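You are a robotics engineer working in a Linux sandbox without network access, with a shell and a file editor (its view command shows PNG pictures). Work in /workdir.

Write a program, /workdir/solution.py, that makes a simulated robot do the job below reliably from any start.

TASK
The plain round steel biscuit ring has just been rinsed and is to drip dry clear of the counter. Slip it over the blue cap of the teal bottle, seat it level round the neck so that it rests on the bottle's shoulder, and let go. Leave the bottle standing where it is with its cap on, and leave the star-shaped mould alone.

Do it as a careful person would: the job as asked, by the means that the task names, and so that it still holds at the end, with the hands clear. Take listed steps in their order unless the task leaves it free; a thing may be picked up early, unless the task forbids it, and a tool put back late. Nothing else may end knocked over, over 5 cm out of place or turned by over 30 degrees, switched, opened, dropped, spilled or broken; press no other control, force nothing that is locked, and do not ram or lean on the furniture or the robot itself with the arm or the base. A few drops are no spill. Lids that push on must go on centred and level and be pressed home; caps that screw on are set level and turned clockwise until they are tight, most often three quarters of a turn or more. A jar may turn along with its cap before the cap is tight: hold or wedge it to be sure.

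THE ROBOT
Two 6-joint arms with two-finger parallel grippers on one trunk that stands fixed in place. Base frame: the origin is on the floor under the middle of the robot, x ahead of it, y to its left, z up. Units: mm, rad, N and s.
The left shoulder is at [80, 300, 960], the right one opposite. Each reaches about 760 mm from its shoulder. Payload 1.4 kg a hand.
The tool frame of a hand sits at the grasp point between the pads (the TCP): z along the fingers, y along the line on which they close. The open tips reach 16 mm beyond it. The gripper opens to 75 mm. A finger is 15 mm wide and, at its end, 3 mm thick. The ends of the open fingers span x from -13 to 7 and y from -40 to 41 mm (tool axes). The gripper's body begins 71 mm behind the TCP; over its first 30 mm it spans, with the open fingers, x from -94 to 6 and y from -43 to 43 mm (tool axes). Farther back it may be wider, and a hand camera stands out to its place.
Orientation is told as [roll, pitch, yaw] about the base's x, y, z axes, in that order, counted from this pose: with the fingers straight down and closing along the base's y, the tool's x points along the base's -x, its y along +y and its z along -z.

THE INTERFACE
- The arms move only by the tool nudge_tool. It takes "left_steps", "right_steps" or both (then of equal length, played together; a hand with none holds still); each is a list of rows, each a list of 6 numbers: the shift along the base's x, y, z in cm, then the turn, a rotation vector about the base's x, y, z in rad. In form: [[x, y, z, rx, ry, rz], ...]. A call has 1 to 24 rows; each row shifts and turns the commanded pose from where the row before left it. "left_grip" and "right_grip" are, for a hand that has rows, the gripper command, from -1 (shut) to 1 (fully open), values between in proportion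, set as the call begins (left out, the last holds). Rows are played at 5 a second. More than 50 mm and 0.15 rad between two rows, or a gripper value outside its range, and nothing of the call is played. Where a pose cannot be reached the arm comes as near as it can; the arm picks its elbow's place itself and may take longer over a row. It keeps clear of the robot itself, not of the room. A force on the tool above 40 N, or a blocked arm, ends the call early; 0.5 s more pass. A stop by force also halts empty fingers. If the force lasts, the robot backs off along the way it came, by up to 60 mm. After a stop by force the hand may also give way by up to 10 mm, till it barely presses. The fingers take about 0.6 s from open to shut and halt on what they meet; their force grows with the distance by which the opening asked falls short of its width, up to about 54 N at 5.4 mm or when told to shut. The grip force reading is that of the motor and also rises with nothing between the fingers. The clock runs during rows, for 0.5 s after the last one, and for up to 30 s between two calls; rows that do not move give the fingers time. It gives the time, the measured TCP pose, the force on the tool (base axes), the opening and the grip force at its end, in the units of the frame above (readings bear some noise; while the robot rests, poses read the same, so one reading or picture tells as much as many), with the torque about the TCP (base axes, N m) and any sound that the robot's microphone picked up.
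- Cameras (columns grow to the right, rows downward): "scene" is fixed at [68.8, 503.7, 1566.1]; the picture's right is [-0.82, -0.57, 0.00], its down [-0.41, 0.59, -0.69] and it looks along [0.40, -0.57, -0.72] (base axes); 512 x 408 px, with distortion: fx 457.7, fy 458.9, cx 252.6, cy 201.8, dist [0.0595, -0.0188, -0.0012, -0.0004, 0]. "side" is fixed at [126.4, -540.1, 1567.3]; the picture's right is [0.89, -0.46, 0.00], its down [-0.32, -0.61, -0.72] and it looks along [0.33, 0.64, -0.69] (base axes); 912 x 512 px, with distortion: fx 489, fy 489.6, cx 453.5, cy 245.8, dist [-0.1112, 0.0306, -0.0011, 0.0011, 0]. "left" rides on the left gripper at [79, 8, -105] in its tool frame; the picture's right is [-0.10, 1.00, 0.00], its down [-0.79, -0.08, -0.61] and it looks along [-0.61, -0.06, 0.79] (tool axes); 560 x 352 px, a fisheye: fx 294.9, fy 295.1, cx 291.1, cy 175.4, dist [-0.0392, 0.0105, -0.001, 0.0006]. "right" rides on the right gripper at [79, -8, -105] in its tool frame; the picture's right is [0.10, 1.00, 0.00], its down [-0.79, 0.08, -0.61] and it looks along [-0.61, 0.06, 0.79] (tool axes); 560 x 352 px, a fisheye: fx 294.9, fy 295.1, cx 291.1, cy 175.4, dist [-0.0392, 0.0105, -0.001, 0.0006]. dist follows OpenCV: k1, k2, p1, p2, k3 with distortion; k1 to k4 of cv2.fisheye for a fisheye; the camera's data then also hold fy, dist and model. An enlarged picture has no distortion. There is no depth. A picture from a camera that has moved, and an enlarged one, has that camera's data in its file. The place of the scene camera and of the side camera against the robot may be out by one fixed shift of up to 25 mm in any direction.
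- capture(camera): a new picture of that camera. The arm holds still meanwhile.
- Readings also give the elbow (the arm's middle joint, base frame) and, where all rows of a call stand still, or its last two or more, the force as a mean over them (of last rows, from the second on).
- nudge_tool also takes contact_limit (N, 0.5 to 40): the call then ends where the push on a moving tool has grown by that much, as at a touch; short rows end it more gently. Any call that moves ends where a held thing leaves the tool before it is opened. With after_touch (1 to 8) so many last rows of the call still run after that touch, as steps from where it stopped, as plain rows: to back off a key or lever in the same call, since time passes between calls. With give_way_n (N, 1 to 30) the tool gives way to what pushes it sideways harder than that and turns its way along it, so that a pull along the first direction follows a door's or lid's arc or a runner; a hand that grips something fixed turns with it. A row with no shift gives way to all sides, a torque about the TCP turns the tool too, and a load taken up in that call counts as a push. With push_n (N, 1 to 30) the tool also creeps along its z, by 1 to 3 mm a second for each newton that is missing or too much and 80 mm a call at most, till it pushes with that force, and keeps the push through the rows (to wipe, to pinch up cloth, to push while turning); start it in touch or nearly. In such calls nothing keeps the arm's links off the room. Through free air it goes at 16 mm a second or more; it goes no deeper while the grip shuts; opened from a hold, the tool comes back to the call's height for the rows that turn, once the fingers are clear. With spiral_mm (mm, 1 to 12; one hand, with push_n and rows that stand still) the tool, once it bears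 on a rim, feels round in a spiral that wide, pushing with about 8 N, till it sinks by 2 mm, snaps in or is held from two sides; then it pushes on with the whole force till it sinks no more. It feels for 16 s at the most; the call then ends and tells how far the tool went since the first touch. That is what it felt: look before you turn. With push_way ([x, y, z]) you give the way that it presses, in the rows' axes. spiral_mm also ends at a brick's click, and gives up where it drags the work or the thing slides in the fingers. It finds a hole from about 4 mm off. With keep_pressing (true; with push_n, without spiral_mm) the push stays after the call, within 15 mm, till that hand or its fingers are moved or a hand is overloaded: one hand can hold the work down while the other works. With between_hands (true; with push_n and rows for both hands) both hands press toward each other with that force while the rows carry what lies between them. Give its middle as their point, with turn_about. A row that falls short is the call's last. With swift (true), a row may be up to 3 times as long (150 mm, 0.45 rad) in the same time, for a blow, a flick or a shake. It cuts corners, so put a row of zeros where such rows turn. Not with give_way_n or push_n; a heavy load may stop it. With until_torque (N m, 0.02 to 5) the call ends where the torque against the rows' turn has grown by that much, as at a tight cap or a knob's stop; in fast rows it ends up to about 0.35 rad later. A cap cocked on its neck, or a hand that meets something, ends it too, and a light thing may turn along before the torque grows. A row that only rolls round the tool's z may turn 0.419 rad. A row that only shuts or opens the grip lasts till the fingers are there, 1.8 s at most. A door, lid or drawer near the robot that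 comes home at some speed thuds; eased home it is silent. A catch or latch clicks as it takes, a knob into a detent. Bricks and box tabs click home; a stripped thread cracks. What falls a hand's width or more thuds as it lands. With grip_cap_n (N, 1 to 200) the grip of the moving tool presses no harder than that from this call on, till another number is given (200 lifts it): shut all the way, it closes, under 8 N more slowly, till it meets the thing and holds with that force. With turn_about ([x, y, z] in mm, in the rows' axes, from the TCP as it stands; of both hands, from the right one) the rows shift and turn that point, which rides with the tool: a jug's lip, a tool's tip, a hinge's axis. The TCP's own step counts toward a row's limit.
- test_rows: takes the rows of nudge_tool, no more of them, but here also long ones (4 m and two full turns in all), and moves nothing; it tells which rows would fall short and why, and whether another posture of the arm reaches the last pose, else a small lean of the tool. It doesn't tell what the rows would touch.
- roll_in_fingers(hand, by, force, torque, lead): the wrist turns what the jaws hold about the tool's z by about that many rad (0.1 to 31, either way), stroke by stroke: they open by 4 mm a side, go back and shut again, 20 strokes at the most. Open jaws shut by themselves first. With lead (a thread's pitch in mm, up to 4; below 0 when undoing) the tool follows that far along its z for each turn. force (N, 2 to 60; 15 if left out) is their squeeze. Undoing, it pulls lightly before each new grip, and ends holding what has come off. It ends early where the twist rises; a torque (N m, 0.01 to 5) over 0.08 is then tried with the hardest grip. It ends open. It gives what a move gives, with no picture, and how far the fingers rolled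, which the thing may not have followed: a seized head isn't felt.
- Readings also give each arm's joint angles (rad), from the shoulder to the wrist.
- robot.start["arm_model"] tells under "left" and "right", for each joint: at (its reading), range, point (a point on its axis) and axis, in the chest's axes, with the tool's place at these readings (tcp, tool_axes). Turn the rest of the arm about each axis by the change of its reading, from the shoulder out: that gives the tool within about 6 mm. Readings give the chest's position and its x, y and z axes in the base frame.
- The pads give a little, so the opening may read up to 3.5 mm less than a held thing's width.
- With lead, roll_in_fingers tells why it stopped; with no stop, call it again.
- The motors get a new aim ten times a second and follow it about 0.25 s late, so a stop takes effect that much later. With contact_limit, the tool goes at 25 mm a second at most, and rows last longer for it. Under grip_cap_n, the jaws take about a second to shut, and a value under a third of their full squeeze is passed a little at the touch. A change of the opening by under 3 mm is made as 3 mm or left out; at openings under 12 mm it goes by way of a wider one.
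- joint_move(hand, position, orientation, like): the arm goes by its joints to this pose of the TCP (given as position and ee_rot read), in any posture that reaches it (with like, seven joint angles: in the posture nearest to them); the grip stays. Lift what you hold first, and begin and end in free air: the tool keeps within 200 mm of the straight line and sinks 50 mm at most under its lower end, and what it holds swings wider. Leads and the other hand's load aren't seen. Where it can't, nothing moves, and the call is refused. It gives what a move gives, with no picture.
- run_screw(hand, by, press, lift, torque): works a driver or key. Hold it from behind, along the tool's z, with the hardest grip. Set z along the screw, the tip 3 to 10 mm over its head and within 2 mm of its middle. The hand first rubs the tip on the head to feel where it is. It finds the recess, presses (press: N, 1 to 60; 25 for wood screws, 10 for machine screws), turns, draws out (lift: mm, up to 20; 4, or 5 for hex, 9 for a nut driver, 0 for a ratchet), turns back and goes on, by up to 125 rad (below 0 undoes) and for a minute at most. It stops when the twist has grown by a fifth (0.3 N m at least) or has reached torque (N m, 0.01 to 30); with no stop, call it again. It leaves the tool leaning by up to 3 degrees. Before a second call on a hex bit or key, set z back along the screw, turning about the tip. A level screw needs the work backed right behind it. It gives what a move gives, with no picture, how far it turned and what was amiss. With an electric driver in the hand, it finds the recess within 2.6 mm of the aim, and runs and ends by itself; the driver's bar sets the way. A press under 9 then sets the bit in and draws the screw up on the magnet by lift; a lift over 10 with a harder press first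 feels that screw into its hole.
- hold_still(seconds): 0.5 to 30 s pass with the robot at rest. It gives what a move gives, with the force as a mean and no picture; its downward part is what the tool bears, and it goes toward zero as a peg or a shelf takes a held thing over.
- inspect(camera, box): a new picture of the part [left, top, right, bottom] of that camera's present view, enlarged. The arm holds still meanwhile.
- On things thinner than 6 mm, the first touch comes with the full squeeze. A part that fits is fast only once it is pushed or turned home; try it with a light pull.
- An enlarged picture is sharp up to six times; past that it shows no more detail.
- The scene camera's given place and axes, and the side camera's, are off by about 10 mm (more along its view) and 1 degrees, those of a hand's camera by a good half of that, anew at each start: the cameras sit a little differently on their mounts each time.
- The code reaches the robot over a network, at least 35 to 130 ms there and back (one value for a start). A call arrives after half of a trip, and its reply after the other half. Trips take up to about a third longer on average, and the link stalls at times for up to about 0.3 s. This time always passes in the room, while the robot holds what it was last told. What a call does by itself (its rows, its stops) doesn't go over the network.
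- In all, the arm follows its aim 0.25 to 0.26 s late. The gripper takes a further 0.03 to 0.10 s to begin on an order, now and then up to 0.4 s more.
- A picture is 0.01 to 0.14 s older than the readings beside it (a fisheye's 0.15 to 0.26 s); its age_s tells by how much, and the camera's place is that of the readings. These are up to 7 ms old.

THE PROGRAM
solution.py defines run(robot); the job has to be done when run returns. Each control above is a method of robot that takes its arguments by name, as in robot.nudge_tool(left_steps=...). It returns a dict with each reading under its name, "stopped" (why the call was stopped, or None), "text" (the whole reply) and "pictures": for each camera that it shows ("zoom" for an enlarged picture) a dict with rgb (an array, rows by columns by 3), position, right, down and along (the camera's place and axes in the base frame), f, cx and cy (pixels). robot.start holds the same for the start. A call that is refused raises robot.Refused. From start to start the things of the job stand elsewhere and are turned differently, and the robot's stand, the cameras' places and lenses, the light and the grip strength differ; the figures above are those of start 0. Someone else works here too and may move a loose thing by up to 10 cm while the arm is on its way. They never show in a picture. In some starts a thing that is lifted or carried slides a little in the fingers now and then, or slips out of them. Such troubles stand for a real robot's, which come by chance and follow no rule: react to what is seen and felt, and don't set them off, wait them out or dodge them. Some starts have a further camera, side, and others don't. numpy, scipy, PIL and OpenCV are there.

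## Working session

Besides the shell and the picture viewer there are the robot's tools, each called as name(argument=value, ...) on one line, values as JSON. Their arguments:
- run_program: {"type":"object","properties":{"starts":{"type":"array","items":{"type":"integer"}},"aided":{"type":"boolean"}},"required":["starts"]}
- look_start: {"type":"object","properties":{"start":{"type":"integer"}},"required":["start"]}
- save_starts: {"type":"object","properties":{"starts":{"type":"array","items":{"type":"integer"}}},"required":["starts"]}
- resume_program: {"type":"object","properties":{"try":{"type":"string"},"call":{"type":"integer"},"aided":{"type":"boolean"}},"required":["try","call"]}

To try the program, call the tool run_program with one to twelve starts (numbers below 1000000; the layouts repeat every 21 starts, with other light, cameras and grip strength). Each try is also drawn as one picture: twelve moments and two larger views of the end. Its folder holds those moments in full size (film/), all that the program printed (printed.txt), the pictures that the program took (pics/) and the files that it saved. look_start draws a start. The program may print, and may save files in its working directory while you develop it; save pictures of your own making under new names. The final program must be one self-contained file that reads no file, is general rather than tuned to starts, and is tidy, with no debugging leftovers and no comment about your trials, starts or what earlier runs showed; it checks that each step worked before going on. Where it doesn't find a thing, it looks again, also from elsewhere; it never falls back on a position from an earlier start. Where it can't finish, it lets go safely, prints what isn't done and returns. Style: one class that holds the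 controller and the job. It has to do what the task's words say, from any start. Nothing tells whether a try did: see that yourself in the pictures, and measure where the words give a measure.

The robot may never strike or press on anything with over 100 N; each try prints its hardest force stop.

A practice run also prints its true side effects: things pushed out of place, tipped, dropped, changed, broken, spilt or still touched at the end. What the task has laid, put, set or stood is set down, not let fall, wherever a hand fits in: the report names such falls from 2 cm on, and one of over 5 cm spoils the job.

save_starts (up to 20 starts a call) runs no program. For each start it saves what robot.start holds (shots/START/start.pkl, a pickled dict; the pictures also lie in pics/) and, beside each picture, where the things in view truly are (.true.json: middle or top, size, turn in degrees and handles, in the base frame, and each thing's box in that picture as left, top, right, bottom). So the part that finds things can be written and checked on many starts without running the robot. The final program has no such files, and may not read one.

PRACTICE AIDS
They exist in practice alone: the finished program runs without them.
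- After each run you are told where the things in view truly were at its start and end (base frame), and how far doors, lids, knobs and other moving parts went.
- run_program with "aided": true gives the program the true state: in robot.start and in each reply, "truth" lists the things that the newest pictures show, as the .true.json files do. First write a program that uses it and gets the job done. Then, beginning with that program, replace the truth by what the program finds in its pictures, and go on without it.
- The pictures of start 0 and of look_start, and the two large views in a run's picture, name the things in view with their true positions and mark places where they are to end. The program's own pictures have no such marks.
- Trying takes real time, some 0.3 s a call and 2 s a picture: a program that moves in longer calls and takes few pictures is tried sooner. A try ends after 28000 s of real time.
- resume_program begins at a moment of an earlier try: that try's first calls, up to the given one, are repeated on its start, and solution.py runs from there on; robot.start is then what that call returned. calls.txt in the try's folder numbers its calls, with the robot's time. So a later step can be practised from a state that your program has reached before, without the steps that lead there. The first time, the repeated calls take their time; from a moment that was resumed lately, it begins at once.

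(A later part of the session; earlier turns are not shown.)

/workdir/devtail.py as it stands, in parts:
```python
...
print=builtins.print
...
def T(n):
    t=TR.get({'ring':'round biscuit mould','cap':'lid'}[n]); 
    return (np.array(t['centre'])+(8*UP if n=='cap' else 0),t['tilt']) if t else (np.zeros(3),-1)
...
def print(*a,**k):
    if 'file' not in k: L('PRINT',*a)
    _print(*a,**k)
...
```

run_program(starts=[1,2,3,4,5,6,7,9], aided=true)

```text
start 1: the program ran to its end; ended at 53 s after 39 calls; force stops 0; side effects: none; picture: runs/011_start1/film.png
truly, at the start (base frame, mm): round biscuit mould middle [590.0, 40.0, 909.0], turned -90.0 degrees; hand gel bottle middle [530.0, 170.0, 958.0], turned -90.0 degrees; coin middle [550.0, -200.0, 901.0], turned -90.0 degrees; fried pastel middle [582.0, 342.0, 916.0], turned -85.0 degrees; lid middle [530.0, 170.0, 1011.0], turned -90.0 degrees; pastel tray middle [580.0, 450.0, 907.0], turned -90.0 degrees; fried pastel middle [579.0, 450.0, 916.0], turned -87.0 degrees; debit card middle [520.0, -50.0, 900.0], turned -78.0 degrees; fried pastel middle [580.0, 559.0, 916.0], turned -88.0 degrees; star biscuit mould middle [630.0, -93.0, 909.0], turned -90.0 degrees; cash drawer middle [646.0, -500.0, 941.0], slid to 0.0 (shut 0.0, open 272.0); terminal confirm key middle [707.0, -198.0, 931.0], slid to -0.0 (shut 0.0, open 4.0); till zero key middle [630.0, -512.0, 1045.0], slid to -0.0 (shut 0.0, open 4.0); terminal zero key middle [707.0, -170.0, 931.0], slid to -0.0 (shut 0.0, open 4.0); till one key middle [662.0, -480.0, 1045.0], slid to -0.0 (shut 0.0, open 4.0); terminal clear key middle [707.0, -142.0, 931.0], slid to -0.0 (shut 0.0, open 4.0)
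truly, at the end (base frame, mm): round biscuit mould middle [531.0, 170.0, 992.0], turned -84.0 degrees; hand gel bottle middle [531.0, 170.0, 958.0], turned -90.0 degrees; lid middle [531.0, 170.0, 1011.0], turned -90.0 degrees; coin middle [550.0, -200.0, 901.0], turned -90.0 degrees; fried pastel middle [582.0, 342.0, 916.0], turned -85.0 degrees; debit card middle [520.0, -50.0, 900.0], turned -78.0 degrees; fried pastel middle [579.0, 450.0, 916.0], turned -87.0 degrees; pastel tray middle [580.0, 450.0, 907.0], turned -90.0 degrees; star biscuit mould middle [630.0, -93.0, 909.0], turned -90.0 degrees; cash drawer middle [646.0, -500.0, 941.0], slid to 0.0 (shut 0.0, open 272.0); terminal confirm key middle [707.0, -198.0, 931.0], slid to -0.0 (shut 0.0, open 4.0); till zero key middle [630.0, -512.0, 1045.0], slid to -0.0 (shut 0.0, open 4.0); terminal zero key middle [707.0, -170.0, 931.0], slid to -0.0 (shut 0.0, open 4.0); till one key middle [662.0, -480.0, 1045.0], slid to -0.0 (shut 0.0, open 4.0); terminal clear key middle [707.0, -142.0, 931.0], slid to -0.0 (shut 0.0, open 4.0); terminal nine key middle [732.0, -198.0, 931.0], slid to -0.0 (shut 0.0, open 4.0)
truly, parts that move: cash drawer slides from 0 (shut) to 272 (open) mm: 0 at the start, 0 to 0 on the way, 0 at the end; terminal confirm key slides from 0 (shut) to 4 (open) mm: -0 at the start, -0 to -0 on the way, -0 at the end; till zero key slides from 0 (shut) to 4 (open) mm: -0 at the start, -0 to -0 on the way, -0 at the end; terminal zero key slides from 0 (shut) to 4 (open) mm: -0 at the start, -0 to -0 on the way, -0 at the end; till one key slides from 0 (shut) to 4 (open) mm: -0 at the start, -0 to -0 on the way, -0 at the end; terminal clear key slides from 0 (shut) to 4 (open) mm: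 -0 at the start, -0 to -0 on the way, -0 at the end; terminal nine key slides from 0 (shut) to 4 (open) mm: -0 at the start, -0 to -0 on the way, -0 at the end; terminal seven key slides from 0 (shut) to 4 (open) mm: -0 at the start, -0 to -0 on the way, -0 at the end
The ring rests level on the bottle's shoulder.

start 2: the program ran to its end; ended at 54 s after 39 calls; force stops 0; side effects: none; picture: runs/011_start2/film.png
truly, at the start (base frame, mm): round biscuit mould middle [590.0, -10.0, 909.0], turned -90.0 degrees; hand gel bottle middle [530.0, 120.0, 958.0], turned -90.0 degrees; coin middle [550.0, -250.0, 901.0], turned -90.0 degrees; fried pastel middle [582.0, 292.0, 916.0], turned -85.0 degrees; debit card middle [520.0, -100.0, 900.0], turned -78.0 degrees; pastel tray middle [580.0, 400.0, 907.0], turned -90.0 degrees; fried pastel middle [579.0, 400.0, 916.0], turned -87.0 degrees; lid middle [530.0, 120.0, 1011.0], turned -90.0 degrees; fried pastel middle [580.0, 509.0, 916.0], turned -88.0 degrees; star biscuit mould middle [630.0, -143.0, 909.0], turned -90.0 degrees; terminal confirm key middle [707.0, -248.0, 931.0], slid to -0.0 (shut 0.0, open 4.0); terminal zero key middle [707.0, -220.0, 931.0], slid to -0.0 (shut 0.0, open 4.0); terminal clear key middle [707.0, -192.0, 931.0], slid to -0.0 (shut 0.0, open 4.0); cash drawer middle [646.0, -550.0, 941.0], slid to 0.0 (shut 0.0, open 272.0); terminal nine key middle [732.0, -248.0, 931.0], slid to -0.0 (shut 0.0, open 4.0); terminal eight key middle [732.0, -220.0, 931.0], slid to -0.0 (shut 0.0, open 4.0)
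truly, at the end (base frame, mm): round biscuit mould middle [531.0, 120.0, 992.0], turned -94.0 degrees; hand gel bottle middle [531.0, 120.0, 958.0], turned -90.0 degrees; lid middle [531.0, 120.0, 1011.0], turned -90.0 degrees; coin middle [550.0, -250.0, 901.0], turned -90.0 degrees; debit card middle [520.0, -100.0, 900.0], turned -78.0 degrees; fried pastel middle [582.0, 292.0, 916.0], turned -85.0 degrees; fried pastel middle [579.0, 400.0, 916.0], turned -87.0 degrees; star biscuit mould middle [630.0, -143.0, 909.0], turned -90.0 degrees; pastel tray middle [580.0, 400.0, 907.0], turned -90.0 degrees; terminal confirm key middle [707.0, -248.0, 931.0], slid to -0.0 (shut 0.0, open 4.0); terminal zero key middle [707.0, -220.0, 931.0], slid to -0.0 (shut 0.0, open 4.0); terminal clear key middle [707.0, -192.0, 931.0], slid to -0.0 (shut 0.0, open 4.0); cash drawer middle [646.0, -550.0, 941.0], slid to 0.0 (shut 0.0, open 272.0); terminal nine key middle [732.0, -248.0, 931.0], slid to -0.0 (shut 0.0, open 4.0); fried pastel middle [580.0, 509.0, 916.0], turned -88.0 degrees; terminal eight key middle [732.0, -220.0, 931.0], slid to -0.0 (shut 0.0, open 4.0)
truly, parts that move: terminal confirm key slides from 0 (shut) to 4 (open) mm: -0 at the start, -0 to -0 on the way, -0 at the end; terminal zero key slides from 0 (shut) to 4 (open) mm: -0 at the start, -0 to -0 on the way, -0 at the end; terminal clear key slides from 0 (shut) to 4 (open) mm: -0 at the start, -0 to -0 on the way, -0 at the end; cash drawer slides from 0 (shut) to 272 (open) mm: 0 at the start, 0 to 0 on the way, 0 at the end; terminal nine key slides from 0 (shut) to 4 (open) mm: -0 at the start, -0 to -0 on the way, -0 at the end; terminal eight key slides from 0 (shut) to 4 (open)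 mm: -0 at the start, -0 to -0 on the way, -0 at the end; terminal seven key slides from 0 (shut) to 4 (open) mm: -0 at the start, -0 to -0 on the way, -0 at the end; terminal four key slides from 0 (shut) to 4 (open) mm: -0 at the start, -0 to -0 on the way, -0 at the end
The ring rests level on the bottle's shoulder.

start 3: the program ran to its end; ended at 58 s after 41 calls; force stops 0; side effects: none; picture: runs/011_start3/film.png
truly, at the start (base frame, mm): round biscuit mould middle [640.0, -110.0, 909.0], turned -90.0 degrees; hand gel bottle middle [580.0, 20.0, 958.0], turned -90.0 degrees; debit card middle [570.0, -200.0, 900.0], turned -78.0 degrees; coin middle [600.0, -350.0, 901.0], turned -90.0 degrees; pastel tray middle [630.0, 300.0, 907.0], turned -90.0 degrees; fried pastel middle [629.0, 300.0, 916.0], turned -87.0 degrees; fried pastel middle [632.0, 192.0, 916.0], turned -85.0 degrees; fried pastel middle [630.0, 409.0, 916.0], turned -88.0 degrees; star biscuit mould middle [680.0, -243.0, 909.0], turned -90.0 degrees; lid middle [580.0, 20.0, 1011.0], turned -90.0 degrees; terminal clear key middle [757.0, -292.0, 931.0], slid to -0.0 (shut 0.0, open 4.0); terminal zero key middle [757.0, -320.0, 931.0], slid to -0.0 (shut 0.0, open 4.0); terminal confirm key middle [757.0, -348.0, 931.0], slid to -0.0 (shut 0.0, open 4.0); warm display switch middle [579.0, 630.0, 945.0], turned to 0.0 degrees (shut 0.0, open 60.0); terminal seven key middle [782.0, -292.0, 931.0], slid to -0.0 (shut 0.0, open 4.0); terminal eight key middle [782.0, -320.0, 931.0], slid to -0.0 (shut 0.0, open 4.0)
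truly, at the end (base frame, mm): round biscuit mould middle [581.0, 20.0, 992.0], turned -79.0 degrees; hand gel bottle middle [581.0, 20.0, 958.0], turned -90.0 degrees; pastel tray middle [630.0, 300.0, 907.0], turned -90.0 degrees; fried pastel middle [629.0, 300.0, 916.0], turned -87.0 degrees; fried pastel middle [632.0, 192.0, 916.0], turned -85.0 degrees; fried pastel middle [630.0, 409.0, 916.0], turned -88.0 degrees; lid middle [581.0, 20.0, 1011.0], turned -90.0 degrees; debit card middle [570.0, -200.0, 900.0], turned -78.0 degrees; warm display switch middle [579.0, 630.0, 945.0], turned to 0.0 degrees (shut 0.0, open 60.0); coin middle [600.0, -350.0, 901.0], turned -90.0 degrees; star biscuit mould middle [680.0, -243.0, 909.0], turned -90.0 degrees
truly, parts that move: terminal clear key slides from 0 (shut) to 4 (open) mm: -0 at the start, -0 to -0 on the way, -0 at the end; terminal zero key slides from 0 (shut) to 4 (open) mm: -0 at the start, -0 to -0 on the way, -0 at the end; terminal confirm key slides from 0 (shut) to 4 (open) mm: -0 at the start, -0 to -0 on the way, -0 at the end; warm display switch turns from 0 (shut) to 60 (open) degrees: 0 at the start, 0 to 0 on the way, 0 at the end; terminal seven key slides from 0 (shut) to 4 (open) mm: -0 at the start, -0 to -0 on the way, -0 at the end; terminal eight key slides from 0 (shut) to 4 (open) mm: -0 at the start, -0 to -0 on the way, -0 at the end; terminal four key slides from 0 (shut) to 4 (open) mm: -0 at the start, -0 to -0 on the way, -0 at the end
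The ring rests level on the bottle's shoulder.

start 4: the program ran to its end; ended at 97 s after 72 calls; force stops 0; side effects: none; picture: runs/011_start4/film.png
truly, at the start (base frame, mm): round biscuit mould middle [590.0, -10.0, 909.0], turned -90.0 degrees; hand gel bottle middle [530.0, 120.0, 958.0], turned -90.0 degrees; coin middle [550.0, -250.0, 901.0], turned -90.0 degrees; fried pastel middle [582.0, 292.0, 916.0], turned -85.0 degrees; pastel tray middle [580.0, 400.0, 907.0], turned -90.0 degrees; fried pastel middle [579.0, 400.0, 916.0], turned -87.0 degrees; debit card middle [520.0, -100.0, 900.0], turned -78.0 degrees; lid middle [530.0, 120.0, 1011.0], turned -90.0 degrees; fried pastel middle [580.0, 509.0, 916.0], turned -88.0 degrees; star biscuit mould middle [630.0, -143.0, 909.0], turned -90.0 degrees; terminal confirm key middle [707.0, -248.0, 931.0], slid to -0.0 (shut 0.0, open 4.0); terminal zero key middle [707.0, -220.0, 931.0], slid to -0.0 (shut 0.0, open 4.0); terminal clear key middle [707.0, -192.0, 931.0], slid to -0.0 (shut 0.0, open 4.0); cash drawer middle [646.0, -550.0, 941.0], slid to 0.0 (shut 0.0, open 272.0); terminal nine key middle [732.0, -248.0, 931.0], slid to -0.0 (shut 0.0, open 4.0); terminal eight key middle [732.0, -220.0, 931.0], slid to -0.0 (shut 0.0, open 4.0)
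truly, at the end (base frame, mm): round biscuit mould middle [531.0, 120.0, 992.0], turned -92.0 degrees; hand gel bottle middle [531.0, 120.0, 958.0], turned -90.0 degrees; lid middle [531.0, 120.0, 1011.0], turned -90.0 degrees; coin middle [550.0, -250.0, 901.0], turned -90.0 degrees; debit card middle [520.0, -100.0, 900.0], turned -78.0 degrees; fried pastel middle [582.0, 292.0, 916.0], turned -85.0 degrees; fried pastel middle [579.0, 400.0, 916.0], turned -87.0 degrees; pastel tray middle [580.0, 400.0, 907.0], turned -90.0 degrees; star biscuit mould middle [630.0, -143.0, 909.0], turned -90.0 degrees; terminal confirm key middle [707.0, -248.0, 931.0], slid to -0.0 (shut 0.0, open 4.0); terminal zero key middle [707.0, -220.0, 931.0], slid to -0.0 (shut 0.0, open 4.0); terminal clear key middle [707.0, -192.0, 931.0], slid to -0.0 (shut 0.0, open 4.0); cash drawer middle [646.0, -550.0, 941.0], slid to 0.0 (shut 0.0, open 272.0); fried pastel middle [580.0, 509.0, 916.0], turned -88.0 degrees; terminal nine key middle [732.0, -248.0, 931.0], slid to -0.0 (shut 0.0, open 4.0); terminal eight key middle [732.0, -220.0, 931.0], slid to -0.0 (shut 0.0, open 4.0)
truly, parts that move: terminal confirm key slides from 0 (shut) to 4 (open) mm: -0 at the start, -0 to -0 on the way, -0 at the end; terminal zero key slides from 0 (shut) to 4 (open) mm: -0 at the start, -0 to -0 on the way, -0 at the end; terminal clear key slides from 0 (shut) to 4 (open) mm: -0 at the start, -0 to -0 on the way, -0 at the end; cash drawer slides from 0 (shut) to 272 (open) mm: 0 at the start, 0 to 0 on the way, 0 at the end; terminal nine key slides from 0 (shut) to 4 (open) mm: -0 at the start, -0 to -0 on the way, -0 at the end; terminal eight key slides from 0 (shut) to 4 (open)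 mm: -0 at the start, -0 to -0 on the way, -0 at the end; terminal seven key slides from 0 (shut) to 4 (open) mm: -0 at the start, -0 to -0 on the way, -0 at the end; terminal four key slides from 0 (shut) to 4 (open) mm: -0 at the start, -0 to -0 on the way, -0 at the end
The ring rests level on the bottle's shoulder.

start 5: the program ran to its end; ended at 59 s after 42 calls; force stops 0; side effects: none; picture: runs/011_start5/film.png
truly, at the start (base frame, mm): round biscuit mould middle [640.0, 140.0, 909.0], turned -90.0 degrees; hand gel bottle middle [580.0, 270.0, 958.0], turned -90.0 degrees; lid middle [580.0, 270.0, 1011.0], turned -90.0 degrees; fried pastel middle [632.0, 442.0, 916.0], turned -85.0 degrees; coin middle [600.0, -100.0, 901.0], turned -90.0 degrees; debit card middle [570.0, 50.0, 900.0], turned -78.0 degrees; cash drawer middle [696.0, -400.0, 941.0], slid to 0.0 (shut 0.0, open 272.0); pastel tray middle [630.0, 550.0, 907.0], turned -90.0 degrees; fried pastel middle [629.0, 550.0, 916.0], turned -87.0 degrees; till zero key middle [680.0, -412.0, 1045.0], slid to -0.0 (shut 0.0, open 4.0); till drawer key middle [605.0, -550.0, 1020.0], turned to 0.0 degrees (shut 0.0, open 90.0); till one key middle [712.0, -380.0, 1045.0], slid to -0.0 (shut 0.0, open 4.0); till two key middle [712.0, -412.0, 1045.0], slid to -0.0 (shut 0.0, open 4.0); till four key middle [744.0, -380.0, 1045.0], slid to -0.0 (shut 0.0, open 4.0); till total key middle [700.0, -510.0, 1045.0], slid to -0.0 (shut 0.0, open 4.0); star biscuit mould middle [680.0, 7.0, 909.0], turned -90.0 degrees
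truly, at the end (base frame, mm): round biscuit mould middle [582.0, 270.0, 992.0], turned -81.0 degrees; hand gel bottle middle [581.0, 270.0, 958.0], turned -90.0 degrees; lid middle [581.0, 270.0, 1011.0], turned -90.0 degrees; coin middle [600.0, -100.0, 901.0], turned -90.0 degrees; cash drawer middle [696.0, -400.0, 941.0], slid to 0.0 (shut 0.0, open 272.0); fried pastel middle [632.0, 442.0, 916.0], turned -85.0 degrees; till zero key middle [680.0, -412.0, 1045.0], slid to -0.0 (shut 0.0, open 4.0); debit card middle [570.0, 50.0, 900.0], turned -78.0 degrees; till drawer key middle [605.0, -550.0, 1020.0], turned to 0.0 degrees (shut 0.0, open 90.0); till one key middle [712.0, -380.0, 1045.0], slid to -0.0 (shut 0.0, open 4.0); till two key middle [712.0, -412.0, 1045.0], slid to -0.0 (shut 0.0, open 4.0); till four key middle [744.0, -380.0, 1045.0], slid to -0.0 (shut 0.0, open 4.0); till total key middle [700.0, -510.0, 1045.0], slid to -0.0 (shut 0.0, open 4.0); fried pastel middle [629.0, 550.0, 916.0], turned -87.0 degrees; pastel tray middle [630.0, 550.0, 907.0], turned -90.0 degrees; terminal confirm key middle [757.0, -98.0, 931.0], slid to -0.0 (shut 0.0, open 4.0)
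truly, parts that move: cash drawer slides from 0 (shut) to 272 (open) mm: 0 at the start, 0 to 0 on the way, 0 at the end; till zero key slides from 0 (shut) to 4 (open) mm: -0 at the start, -0 to -0 on the way, -0 at the end; till drawer key turns from 0 (shut) to 90 (open) degrees: 0 at the start, 0 to 0 on the way, 0 at the end; till one key slides from 0 (shut) to 4 (open) mm: -0 at the start, -0 to -0 on the way, -0 at the end; till two key slides from 0 (shut) to 4 (open) mm: -0 at the start, -0 to -0 on the way, -0 at the end; till four key slides from 0 (shut) to 4 (open) mm: -0 at the start, -0 to -0 on the way, -0 at the end; till total key slides from 0 (shut) to 4 (open) mm: -0 at the start, -0 to -0 on the way, -0 at the end; terminal confirm key slides from 0 (shut) to 4 (open) mm: -0 at the start, -0 to -0 on the way, -0 at the end
The ring rests level on the bottle's shoulder.

start 6: the program ran to its end; ended at 55 s after 39 calls; force stops 0; side effects: none; picture: runs/011_start6/film.png
truly, at the start (base frame, mm): round biscuit mould middle [590.0, -10.0, 909.0], turned -90.0 degrees; hand gel bottle middle [530.0, 120.0, 958.0], turned -90.0 degrees; coin middle [550.0, -250.0, 901.0], turned -90.0 degrees; fried pastel middle [582.0, 292.0, 916.0], turned -85.0 degrees; pastel tray middle [580.0, 400.0, 907.0], turned -90.0 degrees; fried pastel middle [579.0, 400.0, 916.0], turned -87.0 degrees; debit card middle [520.0, -100.0, 900.0], turned -78.0 degrees; lid middle [530.0, 120.0, 1011.0], turned -90.0 degrees; fried pastel middle [580.0, 509.0, 916.0], turned -88.0 degrees; star biscuit mould middle [630.0, -143.0, 909.0], turned -90.0 degrees; terminal confirm key middle [707.0, -248.0, 931.0], slid to -0.0 (shut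 0.0, open 4.0); terminal zero key middle [707.0, -220.0, 931.0], slid to -0.0 (shut 0.0, open 4.0); terminal clear key middle [707.0, -192.0, 931.0], slid to -0.0 (shut 0.0, open 4.0); cash drawer middle [646.0, -550.0, 941.0], slid to 0.0 (shut 0.0, open 272.0); terminal nine key middle [732.0, -248.0, 931.0], slid to -0.0 (shut 0.0, open 4.0); terminal eight key middle [732.0, -220.0, 931.0], slid to -0.0 (shut 0.0, open 4.0)
truly, at the end (base frame, mm): round biscuit mould middle [530.0, 120.0, 992.0], turned -92.0 degrees; hand gel bottle middle [530.0, 120.0, 958.0], turned -90.0 degrees; lid middle [530.0, 120.0, 1011.0], turned -90.0 degrees; coin middle [550.0, -250.0, 901.0], turned -90.0 degrees; debit card middle [520.0, -100.0, 900.0], turned -78.0 degrees; fried pastel middle [582.0, 292.0, 916.0], turned -85.0 degrees; fried pastel middle [579.0, 400.0, 916.0], turned -87.0 degrees; pastel tray middle [580.0, 400.0, 907.0], turned -90.0 degrees; star biscuit mould middle [630.0, -143.0, 909.0], turned -90.0 degrees; terminal confirm key middle [707.0, -248.0, 931.0], slid to -0.0 (shut 0.0, open 4.0); terminal zero key middle [707.0, -220.0, 931.0], slid to -0.0 (shut 0.0, open 4.0); terminal clear key middle [707.0, -192.0, 931.0], slid to -0.0 (shut 0.0, open 4.0); cash drawer middle [646.0, -550.0, 941.0], slid to 0.0 (shut 0.0, open 272.0); fried pastel middle [580.0, 509.0, 916.0], turned -88.0 degrees; terminal nine key middle [732.0, -248.0, 931.0], slid to -0.0 (shut 0.0, open 4.0); terminal eight key middle [732.0, -220.0, 931.0], slid to -0.0 (shut 0.0, open 4.0)
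truly, parts that move: terminal confirm key slides from 0 (shut) to 4 (open) mm: -0 at the start, -0 to -0 on the way, -0 at the end; terminal zero key slides from 0 (shut) to 4 (open) mm: -0 at the start, -0 to -0 on the way, -0 at the end; terminal clear key slides from 0 (shut) to 4 (open) mm: -0 at the start, -0 to -0 on the way, -0 at the end; cash drawer slides from 0 (shut) to 272 (open) mm: 0 at the start, 0 to 0 on the way, 0 at the end; terminal nine key slides from 0 (shut) to 4 (open) mm: -0 at the start, -0 to -0 on the way, -0 at the end; terminal eight key slides from 0 (shut) to 4 (open) mm: -0 at the start, -0 to -0 on the way, -0 at the end; terminal seven key slides from 0 (shut) to 4 (open) mm: -0 at the start, -0 to -0 on the way, -0 at the end; terminal four key slides from 0 (shut) to 4 (open) mm: -0 at the start, -0 to -0 on the way, -0 at the end
The ring rests level on the bottle's shoulder.

start 7: the program ran to its end; ended at 55 s after 40 calls; force stops 0; side effects: none; picture: runs/011_start7/film.png
truly, at the start (base frame, mm): round biscuit mould middle [640.0, 140.0, 909.0], turned -90.0 degrees; hand gel bottle middle [580.0, 270.0, 958.0], turned -90.0 degrees; lid middle [580.0, 270.0, 1011.0], turned -90.0 degrees; fried pastel middle [632.0, 442.0, 916.0], turned -85.0 degrees; coin middle [600.0, -100.0, 901.0], turned -90.0 degrees; debit card middle [570.0, 50.0, 900.0], turned -78.0 degrees; cash drawer middle [696.0, -400.0, 941.0], slid to 0.0 (shut 0.0, open 272.0); pastel tray middle [630.0, 550.0, 907.0], turned -90.0 degrees; fried pastel middle [629.0, 550.0, 916.0], turned -87.0 degrees; till zero key middle [680.0, -412.0, 1045.0], slid to -0.0 (shut 0.0, open 4.0); till drawer key middle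 [605.0, -550.0, 1020.0], turned to 0.0 degrees (shut 0.0, open 90.0); till one key middle [712.0, -380.0, 1045.0], slid to -0.0 (shut 0.0, open 4.0); till total key middle [700.0, -510.0, 1045.0], slid to -0.0 (shut 0.0, open 4.0); star biscuit mould middle [680.0, 7.0, 909.0], turned -90.0 degrees; terminal confirm key middle [757.0, -98.0, 931.0], slid to -0.0 (shut 0.0, open 4.0); fried pastel middle [630.0, 659.0, 916.0], turned -88.0 degrees
truly, at the end (base frame, mm): round biscuit mould middle [581.0, 270.0, 992.0], turned -78.0 degrees; hand gel bottle middle [580.0, 270.0, 958.0], turned -90.0 degrees; lid middle [580.0, 270.0, 1011.0], turned -90.0 degrees; coin middle [600.0, -100.0, 901.0], turned -90.0 degrees; cash drawer middle [696.0, -400.0, 941.0], slid to 0.0 (shut 0.0, open 272.0); till zero key middle [680.0, -412.0, 1045.0], slid to -0.0 (shut 0.0, open 4.0); fried pastel middle [632.0, 442.0, 916.0], turned -85.0 degrees; debit card middle [570.0, 50.0, 900.0], turned -78.0 degrees; till drawer key middle [605.0, -550.0, 1020.0], turned to 0.0 degrees (shut 0.0, open 90.0); till one key middle [712.0, -380.0, 1045.0], slid to -0.0 (shut 0.0, open 4.0); till two key middle [712.0, -412.0, 1045.0], slid to -0.0 (shut 0.0, open 4.0); till four key middle [744.0, -380.0, 1045.0], slid to -0.0 (shut 0.0, open 4.0); till total key middle [700.0, -510.0, 1045.0], slid to -0.0 (shut 0.0, open 4.0); fried pastel middle [629.0, 550.0, 916.0], turned -87.0 degrees; pastel tray middle [630.0, 550.0, 907.0], turned -90.0 degrees; terminal confirm key middle [757.0, -98.0, 931.0], slid to -0.0 (shut 0.0, open 4.0)
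truly, parts that move: cash drawer slides from 0 (shut) to 272 (open) mm: 0 at the start, 0 to 0 on the way, 0 at the end; till zero key slides from 0 (shut) to 4 (open) mm: -0 at the start, -0 to -0 on the way, -0 at the end; till drawer key turns from 0 (shut) to 90 (open) degrees: 0 at the start, 0 to 0 on the way, 0 at the end; till one key slides from 0 (shut) to 4 (open) mm: -0 at the start, -0 to -0 on the way, -0 at the end; till total key slides from 0 (shut) to 4 (open) mm: -0 at the start, -0 to -0 on the way, -0 at the end; terminal confirm key slides from 0 (shut) to 4 (open) mm: -0 at the start, -0 to -0 on the way, -0 at the end; terminal zero key slides from 0 (shut) to 4 (open) mm: -0 at the start, -0 to -0 on the way, -0 at the end; terminal nine key slides from 0 (shut) to 4 (open) mm: -0 at the start, -0 to -0 on the way, -0 at the end
The ring rests level on the bottle's shoulder.

start 9: the program ran to its end; ended at 50 s after 37 calls; force stops 0; side effects: none; picture: runs/011_start9/film.png
truly, at the start (base frame, mm): round biscuit mould middle [590.0, -10.0, 909.0], turned -90.0 degrees; hand gel bottle middle [530.0, 120.0, 958.0], turned -90.0 degrees; coin middle [550.0, -250.0, 901.0], turned -90.0 degrees; fried pastel middle [582.0, 292.0, 916.0], turned -85.0 degrees; pastel tray middle [580.0, 400.0, 907.0], turned -90.0 degrees; fried pastel middle [579.0, 400.0, 916.0], turned -87.0 degrees; debit card middle [520.0, -100.0, 900.0], turned -78.0 degrees; lid middle [530.0, 120.0, 1011.0], turned -90.0 degrees; fried pastel middle [580.0, 509.0, 916.0], turned -88.0 degrees; star biscuit mould middle [630.0, -143.0, 909.0], turned -90.0 degrees; terminal confirm key middle [707.0, -248.0, 931.0], slid to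 -0.0 (shut 0.0, open 4.0); terminal zero key middle [707.0, -220.0, 931.0], slid to -0.0 (shut 0.0, open 4.0); terminal clear key middle [707.0, -192.0, 931.0], slid to -0.0 (shut 0.0, open 4.0); cash drawer middle [646.0, -550.0, 941.0], slid to 0.0 (shut 0.0, open 272.0); terminal nine key middle [732.0, -248.0, 931.0], slid to -0.0 (shut 0.0, open 4.0); terminal eight key middle [732.0, -220.0, 931.0], slid to -0.0 (shut 0.0, open 4.0)
truly, at the end (base frame, mm): round biscuit mould middle [531.0, 120.0, 992.0], turned -93.0 degrees; hand gel bottle middle [531.0, 120.0, 958.0], turned -90.0 degrees; lid middle [531.0, 120.0, 1011.0], turned -90.0 degrees; coin middle [550.0, -250.0, 901.0], turned -90.0 degrees; debit card middle [520.0, -100.0, 900.0], turned -78.0 degrees; fried pastel middle [582.0, 292.0, 916.0], turned -85.0 degrees; fried pastel middle [579.0, 400.0, 916.0], turned -87.0 degrees; pastel tray middle [580.0, 400.0, 907.0], turned -90.0 degrees; star biscuit mould middle [630.0, -143.0, 909.0], turned -90.0 degrees; terminal confirm key middle [707.0, -248.0, 931.0], slid to -0.0 (shut 0.0, open 4.0); terminal zero key middle [707.0, -220.0, 931.0], slid to -0.0 (shut 0.0, open 4.0); terminal clear key middle [707.0, -192.0, 931.0], slid to -0.0 (shut 0.0, open 4.0); cash drawer middle [646.0, -550.0, 941.0], slid to 0.0 (shut 0.0, open 272.0); fried pastel middle [580.0, 509.0, 916.0], turned -88.0 degrees; terminal nine key middle [732.0, -248.0, 931.0], slid to -0.0 (shut 0.0, open 4.0); terminal eight key middle [732.0, -220.0, 931.0], slid to -0.0 (shut 0.0, open 4.0)
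truly, parts that move: terminal confirm key slides from 0 (shut) to 4 (open) mm: -0 at the start, -0 to -0 on the way, -0 at the end; terminal zero key slides from 0 (shut) to 4 (open) mm: -0 at the start, -0 to -0 on the way, -0 at the end; terminal clear key slides from 0 (shut) to 4 (open) mm: -0 at the start, -0 to -0 on the way, -0 at the end; cash drawer slides from 0 (shut) to 272 (open) mm: 0 at the start, 0 to 0 on the way, 0 at the end; terminal nine key slides from 0 (shut) to 4 (open) mm: -0 at the start, -0 to -0 on the way, -0 at the end; terminal eight key slides from 0 (shut) to 4 (open) mm: -0 at the start, -0 to -0 on the way, -0 at the end; terminal seven key slides from 0 (shut) to 4 (open) mm: -0 at the start, -0 to -0 on the way, -0 at the end; terminal four key slides from 0 (shut) to 4 (open) mm: -0 at the start, -0 to -0 on the way, -0 at the end
The ring rests level on the bottle's shoulder.
```

```bash
cd /workdir && cat > brief.py <<'EOF'
import sys,glob,re,numpy as np
for d in sorted(sum((glob.glob(f'runs/{a}*') for a in sys.argv[1:]),[])):
    L=open(d+'/log.txt').read().split('\n')
    lies=[l for l in L if 'LIE' in l]
    f=lambda l:re.search(r'LIE (\[.*?\])',l).group(1)+(' T'+l.split()[-1] if 'true' in l else '')
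    held=[np.array(re.search(r'held \[(.*?)\]',l).group(1).split(),float) for l in L if '  held' in l]
    qs=[]; 
    for i,l in enumerate(L):
        if '  held' in l:
            j=i-1; q=[]
            while 'pic#' not in L[j]:
                if '-> q' in L[j]: q.append(float(L[j].split()[-1]))
                j-=1
            qs.append(max(q))
    fq=[float(l.split()[-1]) for l in L if 'fit None' in l]
    print(d[5:],[l for l in L if l.startswith('plan')][-1][5:],'| n',len(lies),*[f(l) for l in lies[-2:]],'| held',held[0] if held else '',held[-1] if held else '','minq',min(qs,default=0),'finger',max(fq,default=0),len(fq),'retakes',sum('retake' in l for l in L))
    for l in L:
        if 'STOP' in l or 'TEXT' in l or ('PRINT' in l and 'rests level' not in l) or 'Error' in l: print('      ',l[:170])
EOF
python brief.py 011; grep -v -e "-> q" -e "pic#" -e bias runs/011_start4/log.txt | sed -n '/grasp t/,$p' | cut -c1-170 | head -150
```

```text
011_start1 left 38 0 True | n 4 [ 0.9 27.4  0.5] T0 [ 0.8 27.5  0.8] T0 | held [ 5.   0.1 -6.6] [ 4.7  0.5 -6.5] minq 0.64 finger 0.99 4 retakes 0
011_start2 left 41 12 True | n 4 [ 1.  27.5  0.4] T0 [ 1.8 26.9  0.8] T1 | held [ 9.5 -0.1 -6.5] [ 9.2  0.  -6.2] minq 0.68 finger 1.0 4 retakes 0
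011_start3 right 47 0 True | n 5 [ 0.8 27.5  0.2] T1 [ 1.2 27.6  1. ] T0 | held [ 7.9 -0.2 -6.7] [  8.7  -0.2 -13.4] minq 0.72 finger 0.89 5 retakes 0
011_start4 left 41 12 True | n 10 [ 1.4 27.6  0.1] T0 [ 1.5 27.1  0.5] T0 | held [ 8.4  0.1 -5.8] [ 8.8  0.5 -5.3] minq 0.66 finger 0.89 14 retakes 2
011_start5 left 38 0 True | n 5 [ 2.  27.5  0.1] T0 [ 0.6 27.5  0.8] T1 | held [ 6.2  0.9 -6.2] [ 6.1  0.6 -6.2] minq 0.69 finger 0.94 2 retakes 0
011_start6 left 41 12 True | n 4 [ 0.9 26.8  0.3] T0 [ 1.9 26.9  0.5] T0 | held [ 8.6  0.1 -7. ] [ 8.2  0.2 -6.7] minq 0.7 finger 0.85 6 retakes 0
011_start7 left 38 0 True | n 4 [ 0.6 27.7  0.4] T0 [ 0.4 27.6  1.2] T1 | held [ 7.7  0.1 -6.4] [ 7.1  0.2 -6.5] minq 0.65 finger 0.97 3 retakes 0
011_start9 left 41 12 True | n 4 [ 1.  27.5  0.2] T0 [ 2.1 26.9  0.5] T0 | held [ 8.4  0.  -5.9] [ 7.8  0.2 -5.6] minq 0.71 finger 0.91 1 retakes 0
[13] grasp t=16.7
[14]  to [585.1  -5.9 918. ] tilt 41.0 err [-0.1 -1.1  4.8] [-0.3 -0.1  0.2] F [-0.4, -1.1, 0.8] w 75.0
[15]  to [585.1  -5.9 918. ] tilt 41.0 err [-0.1 -1.   4.7] [-0.3 -0.1  0.2] F [-0.9, -0.9, 1.5] w 75.0
[16]  to [585.1  -5.9 918. ] tilt 41.0 err [-0.  -0.9  4.5] [-0.3 -0.1  0.2] F [-0.4, -0.8, 1.8] w 75.0
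[17]  to [585.1  -5.9 918. ] tilt 41.0 err [-0.  -0.8  4.3] [-0.2 -0.2  0.3] F [0.1, -1.5, 1.9] w 75.0
    fit None [584.8  -6.8 922.5] ax [-41.2  13.3] q 0.87
    fit ring [594.6  -8.5 911.5] err [4.6 1.5 2.5] ax [-0.6  0.2] true 0 q 0.80
[19]  to [586.   -5.7 916.9] tilt 41.7 err [ 0.7 -1.3  1.3] [-0.2 -0.2  0. ] F [2.7, -2.4, -0.3] w 75.0
    fit None [586.9  -7.2 918.1] ax [-40.7  13.3] q 0.85
    fit ring [594.6  -8.6 912.5] err [4.6 1.4 3.5] ax [-0.7  0.2] true 0 q 0.77
    fit ring [593.5  -8.5 913.6] err [4.5 1.5 2.6] ax [-0.6  0.1] true 0 q 0.79
    held [ 8.4  0.1 -5.8] [ 0.2 -0.2]
[23]  to [585.4  -5.9 944.3] tilt 41.8 err [-0.5  0.6  1.4] [0. 0. 0.] F [-7.7, 4.6, -2.8] w 48.8
[24]  to [ 528.4   12.8 1072.5] tilt 44.8 err [-1.1 -0.3 -0.3] [-0.1  0.3  0. ] F [5.6, -2.4, 3.9] w 48.8
[24] slip_over t=32.4
[24] face_bottle t=32.4
[25]  to [ 493.9  131.7 1078.9] tilt 41.0 err [-0.8  1.  -0.3] [0.3 0.1 0.4] F [5.8, -2.9, 3.5] w 48.8
    fit ring [ 500.7  130.  1072.7] err [3.7 0.  2.7] ax [ 0.3 -0.6] true 1 q 0.80
    held [ 8.   0.2 -5.8] [ 0.4 -0.3]
    fit cap [ 535.6  118.6 1022.6] err [ 5.6 -1.4  3.6] ax [-0.9  0.2] true 0 q 0.74
    fit cap [ 535.7  118.5 1022.6] err [ 5.7 -1.5  3.6] ax [-0.8 -0. ] true 0 q 0.78
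[27]  to [ 527.3  121.3 1047.8] tilt 41.4 err [-0.9  0.7 -1.8] [0.5 0.7 0.1] F [-5.5, 1.0, -3.7] w 48.8
    fit ring [ 533.8  119.2 1040. ] err [3.8 0.2 2. ] ax [ 0.7 -0.4] true 1 q 0.78
    held [ 8.  0. -6.] [ 0.3 -0.2]
    fit cap [ 535.3  119.6 1021.5] err [ 5.3 -0.4  2.5] ax [-0.3  0. ] true 0 q 0.83
    LIE [  1.5 -18.4   1. ] rel [-1.2 -0.9 18.4] ax [ 1. -0.] true [ 0.4 -0.9 19. ] 1
[28] seat t=37.0
[29]  to [ 527.7  122.4 1007.9] tilt 41.3 err [ 0.4 -0.  -0.4] [ 0.2  0.3 -0.1] F [5.6, -3.3, 1.0] w 48.8
    fit ring [ 535.4  119.6 1001.8] err [3.4 0.6 2.8] ax [ 0.1 -0. ] true 0 q 0.69
    fit ring [ 535.4  119.6 1001.8] err [3.4 0.6 2.8] ax [ 0.1 -0. ] true 0 q 0.69
    fit ring [ 535.4  119.6 1001.8] err [3.4 0.6 2.8] ax [ 0.1 -0. ] true 0 q 0.69
    held [ 7.9  0.  -5.7] [ 0.1 -0.1]
    fit cap [ 534.9  119.8 1022.1] err [ 4.9 -0.2  3.1] ax [ 0.1 -0. ] true 0 q 0.85
    LIE [ 0.6 20.3  0.1] rel [  0.5   0.  -20.3] ax [ 0.1 -0. ] true [  2.2  -0.2 -20. ] 0
[31]  to [527.6 122.6 996.3] tilt 41.1 err [-0.4  0.1  3.5] [-0.1 -0.3 -0. ] F [2.2, -1.9, 0.1] w 48.8
    fit ring [534.6 120.  994.4] err [3.6 0.  2.4] ax [-0.3  0. ] true 0 q 0.71
    held [ 7.8  0.2 -5.5] [ 0.2 -0.2]
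    fit cap [ 535.7  119.8 1022. ] err [ 4.7 -0.2  3. ] ax [-0.1  0.1] true 0 q 0.75
    LIE [ 1.2 27.6  0.2] rel [ -1.1  -0.2 -27.6] ax [-0.1 -0.2] true [  0.   0. -27.] 0
[32] release t=42.2
[33] check t=44.3
[33] face_bottle t=44.3
[34]  to [ 493.7  135.7 1078.3] tilt 41.0 err [-0.  -0.2 -1.3] [-0. -0. -0.] F [0.5, -0.7, -1.7] w 74.8
    fit None [ 493.8  135.2 1077.2] ax [-40.5  15.7] q 0.89
    fit cap [ 534.8  119.3 1021.8] err [ 3.8 -0.7  2.8] ax [0.1 0.1] true 0 q 0.62
    fit cap [ 535.4  118.9 1021.5] err [ 4.4 -1.1  2.5] ax [0. 0.] true 0 q 0.72
    fit ring [534.9 116.5 993.8] err [ 3.9 -0.5  2.8] ax [ 3.4 -8.3] true 9 q 0.71
    fit ring [534.3 116.8 994.3] err [ 3.3 -0.2  3.3] ax [ 3.3 -8.6] true 9 q 0.68
    LIE [ 2.4 27.7  9. ] rel [  0.4  -2.4 -27.7] ax [ 6.1 -6.5] true [  1.1  -2.8 -28. ] 9
[35] retake t=46.1
[36]  to [ 512.2  122.1 1035.2] tilt 35.3 err [-1.7 -1.   1.7] [-0.1  0.3 -0.1] F [-3.9, 2.1, -2.6] w 74.8
    fit None [ 510.6  121.2 1036.7] ax [-42.6  21. ] q 0.89
    fit ring [534.3 115.2 992.2] err [ 3.3 -1.8  1.2] ax [ 2.7 -8.4] true 9 q 0.70
    fit ring [534.4 115.1 992.1] err [ 3.4 -1.9  1.1] ax [ 2.7 -8.4] true 9 q 0.70
    fit ring [534.4 115.1 992. ] err [ 3.4 -1.9  1. ] ax [ 2.9 -8.3] true 9 q 0.70
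[37] grasp t=48.8
[38]  to [526.3 117.5 998.4] tilt 35.8 err [-1.1 -0.7  3. ] [-0.1 -0.  -0. ] F [-0.1, 0.3, 1.9] w 74.8
[39]  to [526.3 117.5 998.4] tilt 35.8 err [-0.3  0.1  1.8] [ 0.   0.2 -0. ] F [-1.6, 0.8, 0.8] w 74.8
    fit None [ 525.7  117.7 1000.2] ax [-42.2  21.4] q 0.85
    fit ring [535.3 117.5 991.9] err [4.3 0.5 0.9] ax [ 2.5 -8.6] true 9 q 0.77
[41]  to [527.1 119.8 998.2] tilt 36.2 err [-0.8 -0.5 -2.8] [ 0.   0.4 -0.2] F [4.4, -1.9, 1.2] w 74.8
[42]  to [527.1 119.8 998.2] tilt 36.2 err [ 1.6 -0.8  2.6] [-0.  -0.3 -0. ] F [3.1, -2.0, 0.7] w 74.8
[43]  to [527.1 119.8 998.2] tilt 36.2 err [ 0.5 -0.3  0.1] [ 0.  -0.2  0. ] F [3.5, -1.6, -0.3] w 74.8
    fit None [527.7 119.7 998.3] ax [-41.8  21.3] q 0.87
    fit ring [535.2 117.5 992.7] err [4.2 0.5 1.7] ax [ 2.5 -8.6] true 9 q 0.78
    fit ring [535.5 117.4 992.7] err [3.5 0.4 1.7] ax [ 2.4 -8.4] true 9 q 0.68
    fit ring [535.6 117.4 992.7] err [3.6 0.4 1.7] ax [ 2.4 -8.4] true 9 q 0.68
    fit ring [535.6 117.4 992.7] err [3.6 0.4 1.7] ax [ 2.4 -8.4] true 9 q 0.68
    held [ 8.6  0.4 -5.1] [-0.   0.2]
[46] seat t=60.8
[47]  to [ 527.2  121.6 1007.2] tilt 41.0 err [ 0.  -0.9 -0.2] [0.1 0.3 0.1] F [4.5, -2.6, 2.1] w 48.8
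    fit ring [ 535.2  118.1 1001.9] err [4.2 0.1 2.9] ax [0.2 0.1] true 0 q 0.66
    fit ring [ 535.2  118.1 1001.9] err [4.2 0.1 2.9] ax [0.2 0.1] true 0 q 0.66
    fit ring [ 535.2  118.1 1001.9] err [4.2 0.1 2.9] ax [0.2 0.1] true 0 q 0.66
    held [ 8.4  0.4 -5. ] [-0.2  0.3]
    fit cap [ 535.5  120.1 1021.9] err [4.5 0.1 2.9] ax [ 0. -0.] true 0 q 0.80
    LIE [ 2.1 20.   0.2] rel [  0.4  -2.  -20. ] ax [0.1 0.2] true [  0.7  -1.9 -20. ] 0
[49]  to [527.5 122.7 995.4] tilt 40.8 err [-0.7  0.4  3.9] [-0.1  0.2  0.1] F [4.5, -1.6, 2.8] w 48.8
    fit ring [534.8 120.4 994.2] err [3.8 0.4 2.2] ax [ 0.1 -0. ] true 0 q 0.71
    held [ 8.5  0.3 -5. ] [-0.2  0.2]
    fit cap [ 535.9  120.3 1021.7] err [4.9 0.3 2.7] ax [-0.1  0.1] true 0 q 0.82
    LIE [ 1.2 27.5  0.2] rel [ -1.1  -0.3 -27.5] ax [ 0.2 -0. ] true [  0.   0. -27.] 0
[50] release t=65.7
[51] check t=68.6
[51] face_bottle t=68.6
[52]  to [ 493.9  136.1 1078. ] tilt 41.0 err [-0.5 -0.4 -0.4] [0.3 0.2 0.1] F [-0.9, 0.3, -2.3] w 74.8
    fit None [ 493.5  136.2 1077.7] ax [-40.6  15.9] q 0.89
    fit cap [ 535.   119.7 1021.8] err [ 4.  -0.3  2.8] ax [0.2 0.1] true 0 q 0.63
    fit cap [ 535.6  119.3 1021.5] err [ 4.6 -0.7  2.5] ax [ 0.1 -0. ] true 0 q 0.72
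    fit ring [534.9 117.  994.1] err [2.9 0.  3.1] ax [ 3.2 -8.1] true 9 q 0.70
    fit ring [534.4 117.3 994.4] err [2.4 0.3 3.4] ax [ 3.4 -8.5] true 9 q 0.69
    LIE [ 2.4 27.4  8.6] rel [  0.1  -2.4 -27.4] ax [ 5.7 -6.4] true [  2.   -2.4 -28. ] 9
[53] retake t=70.4
[54]  to [ 512.2  122.6 1035.5] tilt 35.6 err [-1.4 -0.5 -0.3] [-0.1  0.2 -0.2] F [-6.6, 2.4, -3.3] w 74.8
    fit None [ 510.5  122.3 1035.1] ax [-42.4  21. ] q 0.89
    fit ring [534.2 115.  992.3] err [ 2.2 -2.   1.3] ax [ 3.  -8.4] true 9 q 0.69
    fit ring [534.2 115.  992.3] err [ 2.2 -2.   1.3] ax [ 3.  -8.4] true 9 q 0.69
    fit ring [534.2 115.  992.3] err [ 2.2 -2.   1.3] ax [ 3.  -8.4] true 9 q 0.69
[55] grasp t=73.1
[56]  to [526.2 117.4 998.6] tilt 35.7 err [-0.9 -1.2  2.9] [-0.5 -0.   0. ] F [0.0, -0.2, 1.8] w 74.8
[57]  to [526.2 117.4 998.6] tilt 35.7 err [-1.  -1.2  2.7] [-0.4  0.1  0. ] F [0.8, 0.2, 2.7] w 74.8
[58]  to [526.2 117.4 998.6] tilt 35.7 err [-0.6 -0.2  2.7] [-0.4  0.1  0.1] F [1.8, -1.2, 2.7] w 74.8
[59]  to [526.2 117.4 998.6] tilt 35.7 err [-1.1 -1.4  2.7] [-0.5  0.1 -0.1] F [0.7, 0.6, 1.8] w 74.8
    fit None [ 525.3  116.5 1001. ] ax [-42.1  21.2] q 0.87
    fit ring [534.8 115.9 992. ] err [ 2.8 -1.1  1. ] ax [ 2.6 -8.7] true 9 q 0.77
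[61]  to [526.7 118.2 998.3] tilt 36.1 err [-0.2 -0.6  0.7] [-0.   0.2 -0.1] F [2.8, -1.8, 1.6] w 74.8
    fit None [526.1 118.  998.7] ax [-42.   21.5] q 0.88
    fit ring [534.7 115.9 992.4] err [ 2.7 -1.1  1.4] ax [ 2.4 -8.7] true 9 q 0.80
    fit ring [535.2 116.  992.8] err [ 3.2 -1.   0.8] ax [ 2.4 -8.7] true 9 q 0.67
    fit ring [535.2 116.  992.8] err [ 3.2 -1.   0.8] ax [ 2.4 -8.7] true 9 q 0.67
    fit ring [535.2 116.  992.8] err [ 3.2 -1.   0.8] ax [ 2.3 -8.7] true 9 q 0.67
    held [ 8.7  0.5 -5.3] [ 0. -0.]
[64] seat t=84.7
[65]  to [ 527.3  122.  1007.3] tilt 41.0 err [-0.2  0.8 -0. ] [0.2 0.3 0.1] F [5.4, -2.1, 2.5] w 48.9
    fit ring [ 535.5  120.  1002. ] err [3.5 1.  3. ] ax [ 0.1 -0.1] true 0 q 0.68
    fit ring [ 535.6  120.  1002. ] err [3.6 1.  3. ] ax [ 0.1 -0.1] true 0 q 0.68
    fit ring [ 535.6  120.  1002. ] err [3.6 1.  3. ] ax [ 0.1 -0.1] true 0 q 0.68
    held [ 8.9  0.3 -5.3] [-0.2  0. ]
    fit cap [ 535.9  120.6 1022. ] err [4.9 0.6 3. ] ax [ 0. -0.] true 0 q 0.83
    LIE [ 0.7 20.   0.1] rel [ -0.1  -0.7 -20. ] ax [0.1 0. ] true [  1.3  -0.6 -20. ] 0
[67]  to [527.4 123.4 995.8] tilt 40.8 err [-0.6 -0.1  3.7] [-0.2 -0.1 -0. ] F [4.3, -1.9, 3.0] w 48.9
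    fit ring [535.2 120.7 994.2] err [4.2 0.7 2.2] ax [-0.1  0.1] true 0 q 0.71
    held [ 8.8  0.5 -5.3] [-0.2 -0. ]
    fit cap [ 536.5  120.3 1021.8] err [5.5 0.3 2.8] ax [-0.   0.1] true 0 q 0.79
    LIE [ 1.4 27.6  0.1] rel [ -1.3  -0.1 -27.6] ax [-0.1 -0. ] true [  0.   0. -27.] 0
[68] release t=89.7
[69] check t=91.8
[69] face_bottle t=91.8
[70]  to [ 494.4  136.1 1078.1] tilt 41.0 err [-1.  -0.  -1.4] [0.2 0.3 0. ] F [0.4, -0.8, -1.8] w 74.9
    fit None [ 493.3  136.3 1076.1] ax [-40.8  15.6] q 0.85
    fit cap [ 535.4  119.9 1021.5] err [ 4.4 -0.1  2.5] ax [ 0.2 -0. ] true 0 q 0.67
    fit cap [ 535.9  119.5 1021.2] err [ 4.9 -0.5  2.2] ax [ 0.3 -0.1] true 0 q 0.78
    fit ring [534.5 120.1 994. ] err [3.5 0.1 2. ] ax [ 0.2 -0.5] true 0 q 0.75
    fit ring [534.4 120.1 994.1] err [3.4 0.1 2.1] ax [ 0.5 -0.6] true 0 q 0.76
    LIE [ 1.5 27.1  0.5] rel [ -1.6   0.1 -27.1] ax [ 0.4 -0.4] true [  0.   0. -27.] 0
[71] stand_back t=93.6
[72]  to [ 368.6  183.3 1091.2] tilt 30.0 err [-1.   0.3  1.6] [ 0.  -0.3  0.1] F [2.4, -0.9, 3.6] w 74.9
PRINT The ring rests level on the bottle's shoulder.
end 97.0 72
```

```bash
cd /workdir && sed -n 27,36p runs/011_start4/calls.txt | cut -c1-200; cp solution.py sol_dev.py; cat > solution.py <<'EOF'
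def run(robot):
    def look(tag):
        r=robot.capture(camera="scene"); T={t['name']:t for t in r['truth']}
        t=T.get('round biscuit mould'); print(tag,t and (t['centre'],t['tilt']),T['lid']['centre'],T['lid']['tilt'])
    def nd(n,**k):
        r=robot.nudge_tool(left_steps=[[0]*6]*n,**k); print('  ',r['left_position'],r['left_width'],r['left_contact_force'])
    nd(1); look('held')
    nd(4,left_grip=1,grip_cap_n=40); look('open')
    robot.hold_still(seconds=2); look('2s')
    robot.hold_still(seconds=20); look('22s')
EOF
```

```text
27 37.0 s nudge_tool
28 37.1 s inspect
29 39.5 s nudge_tool
30 39.6 s inspect
31 42.2 s nudge_tool
32 42.2 s inspect
33 44.3 s nudge_tool
34 46.1 s nudge_tool
35 46.1 s inspect
36 48.8 s nudge_tool
```

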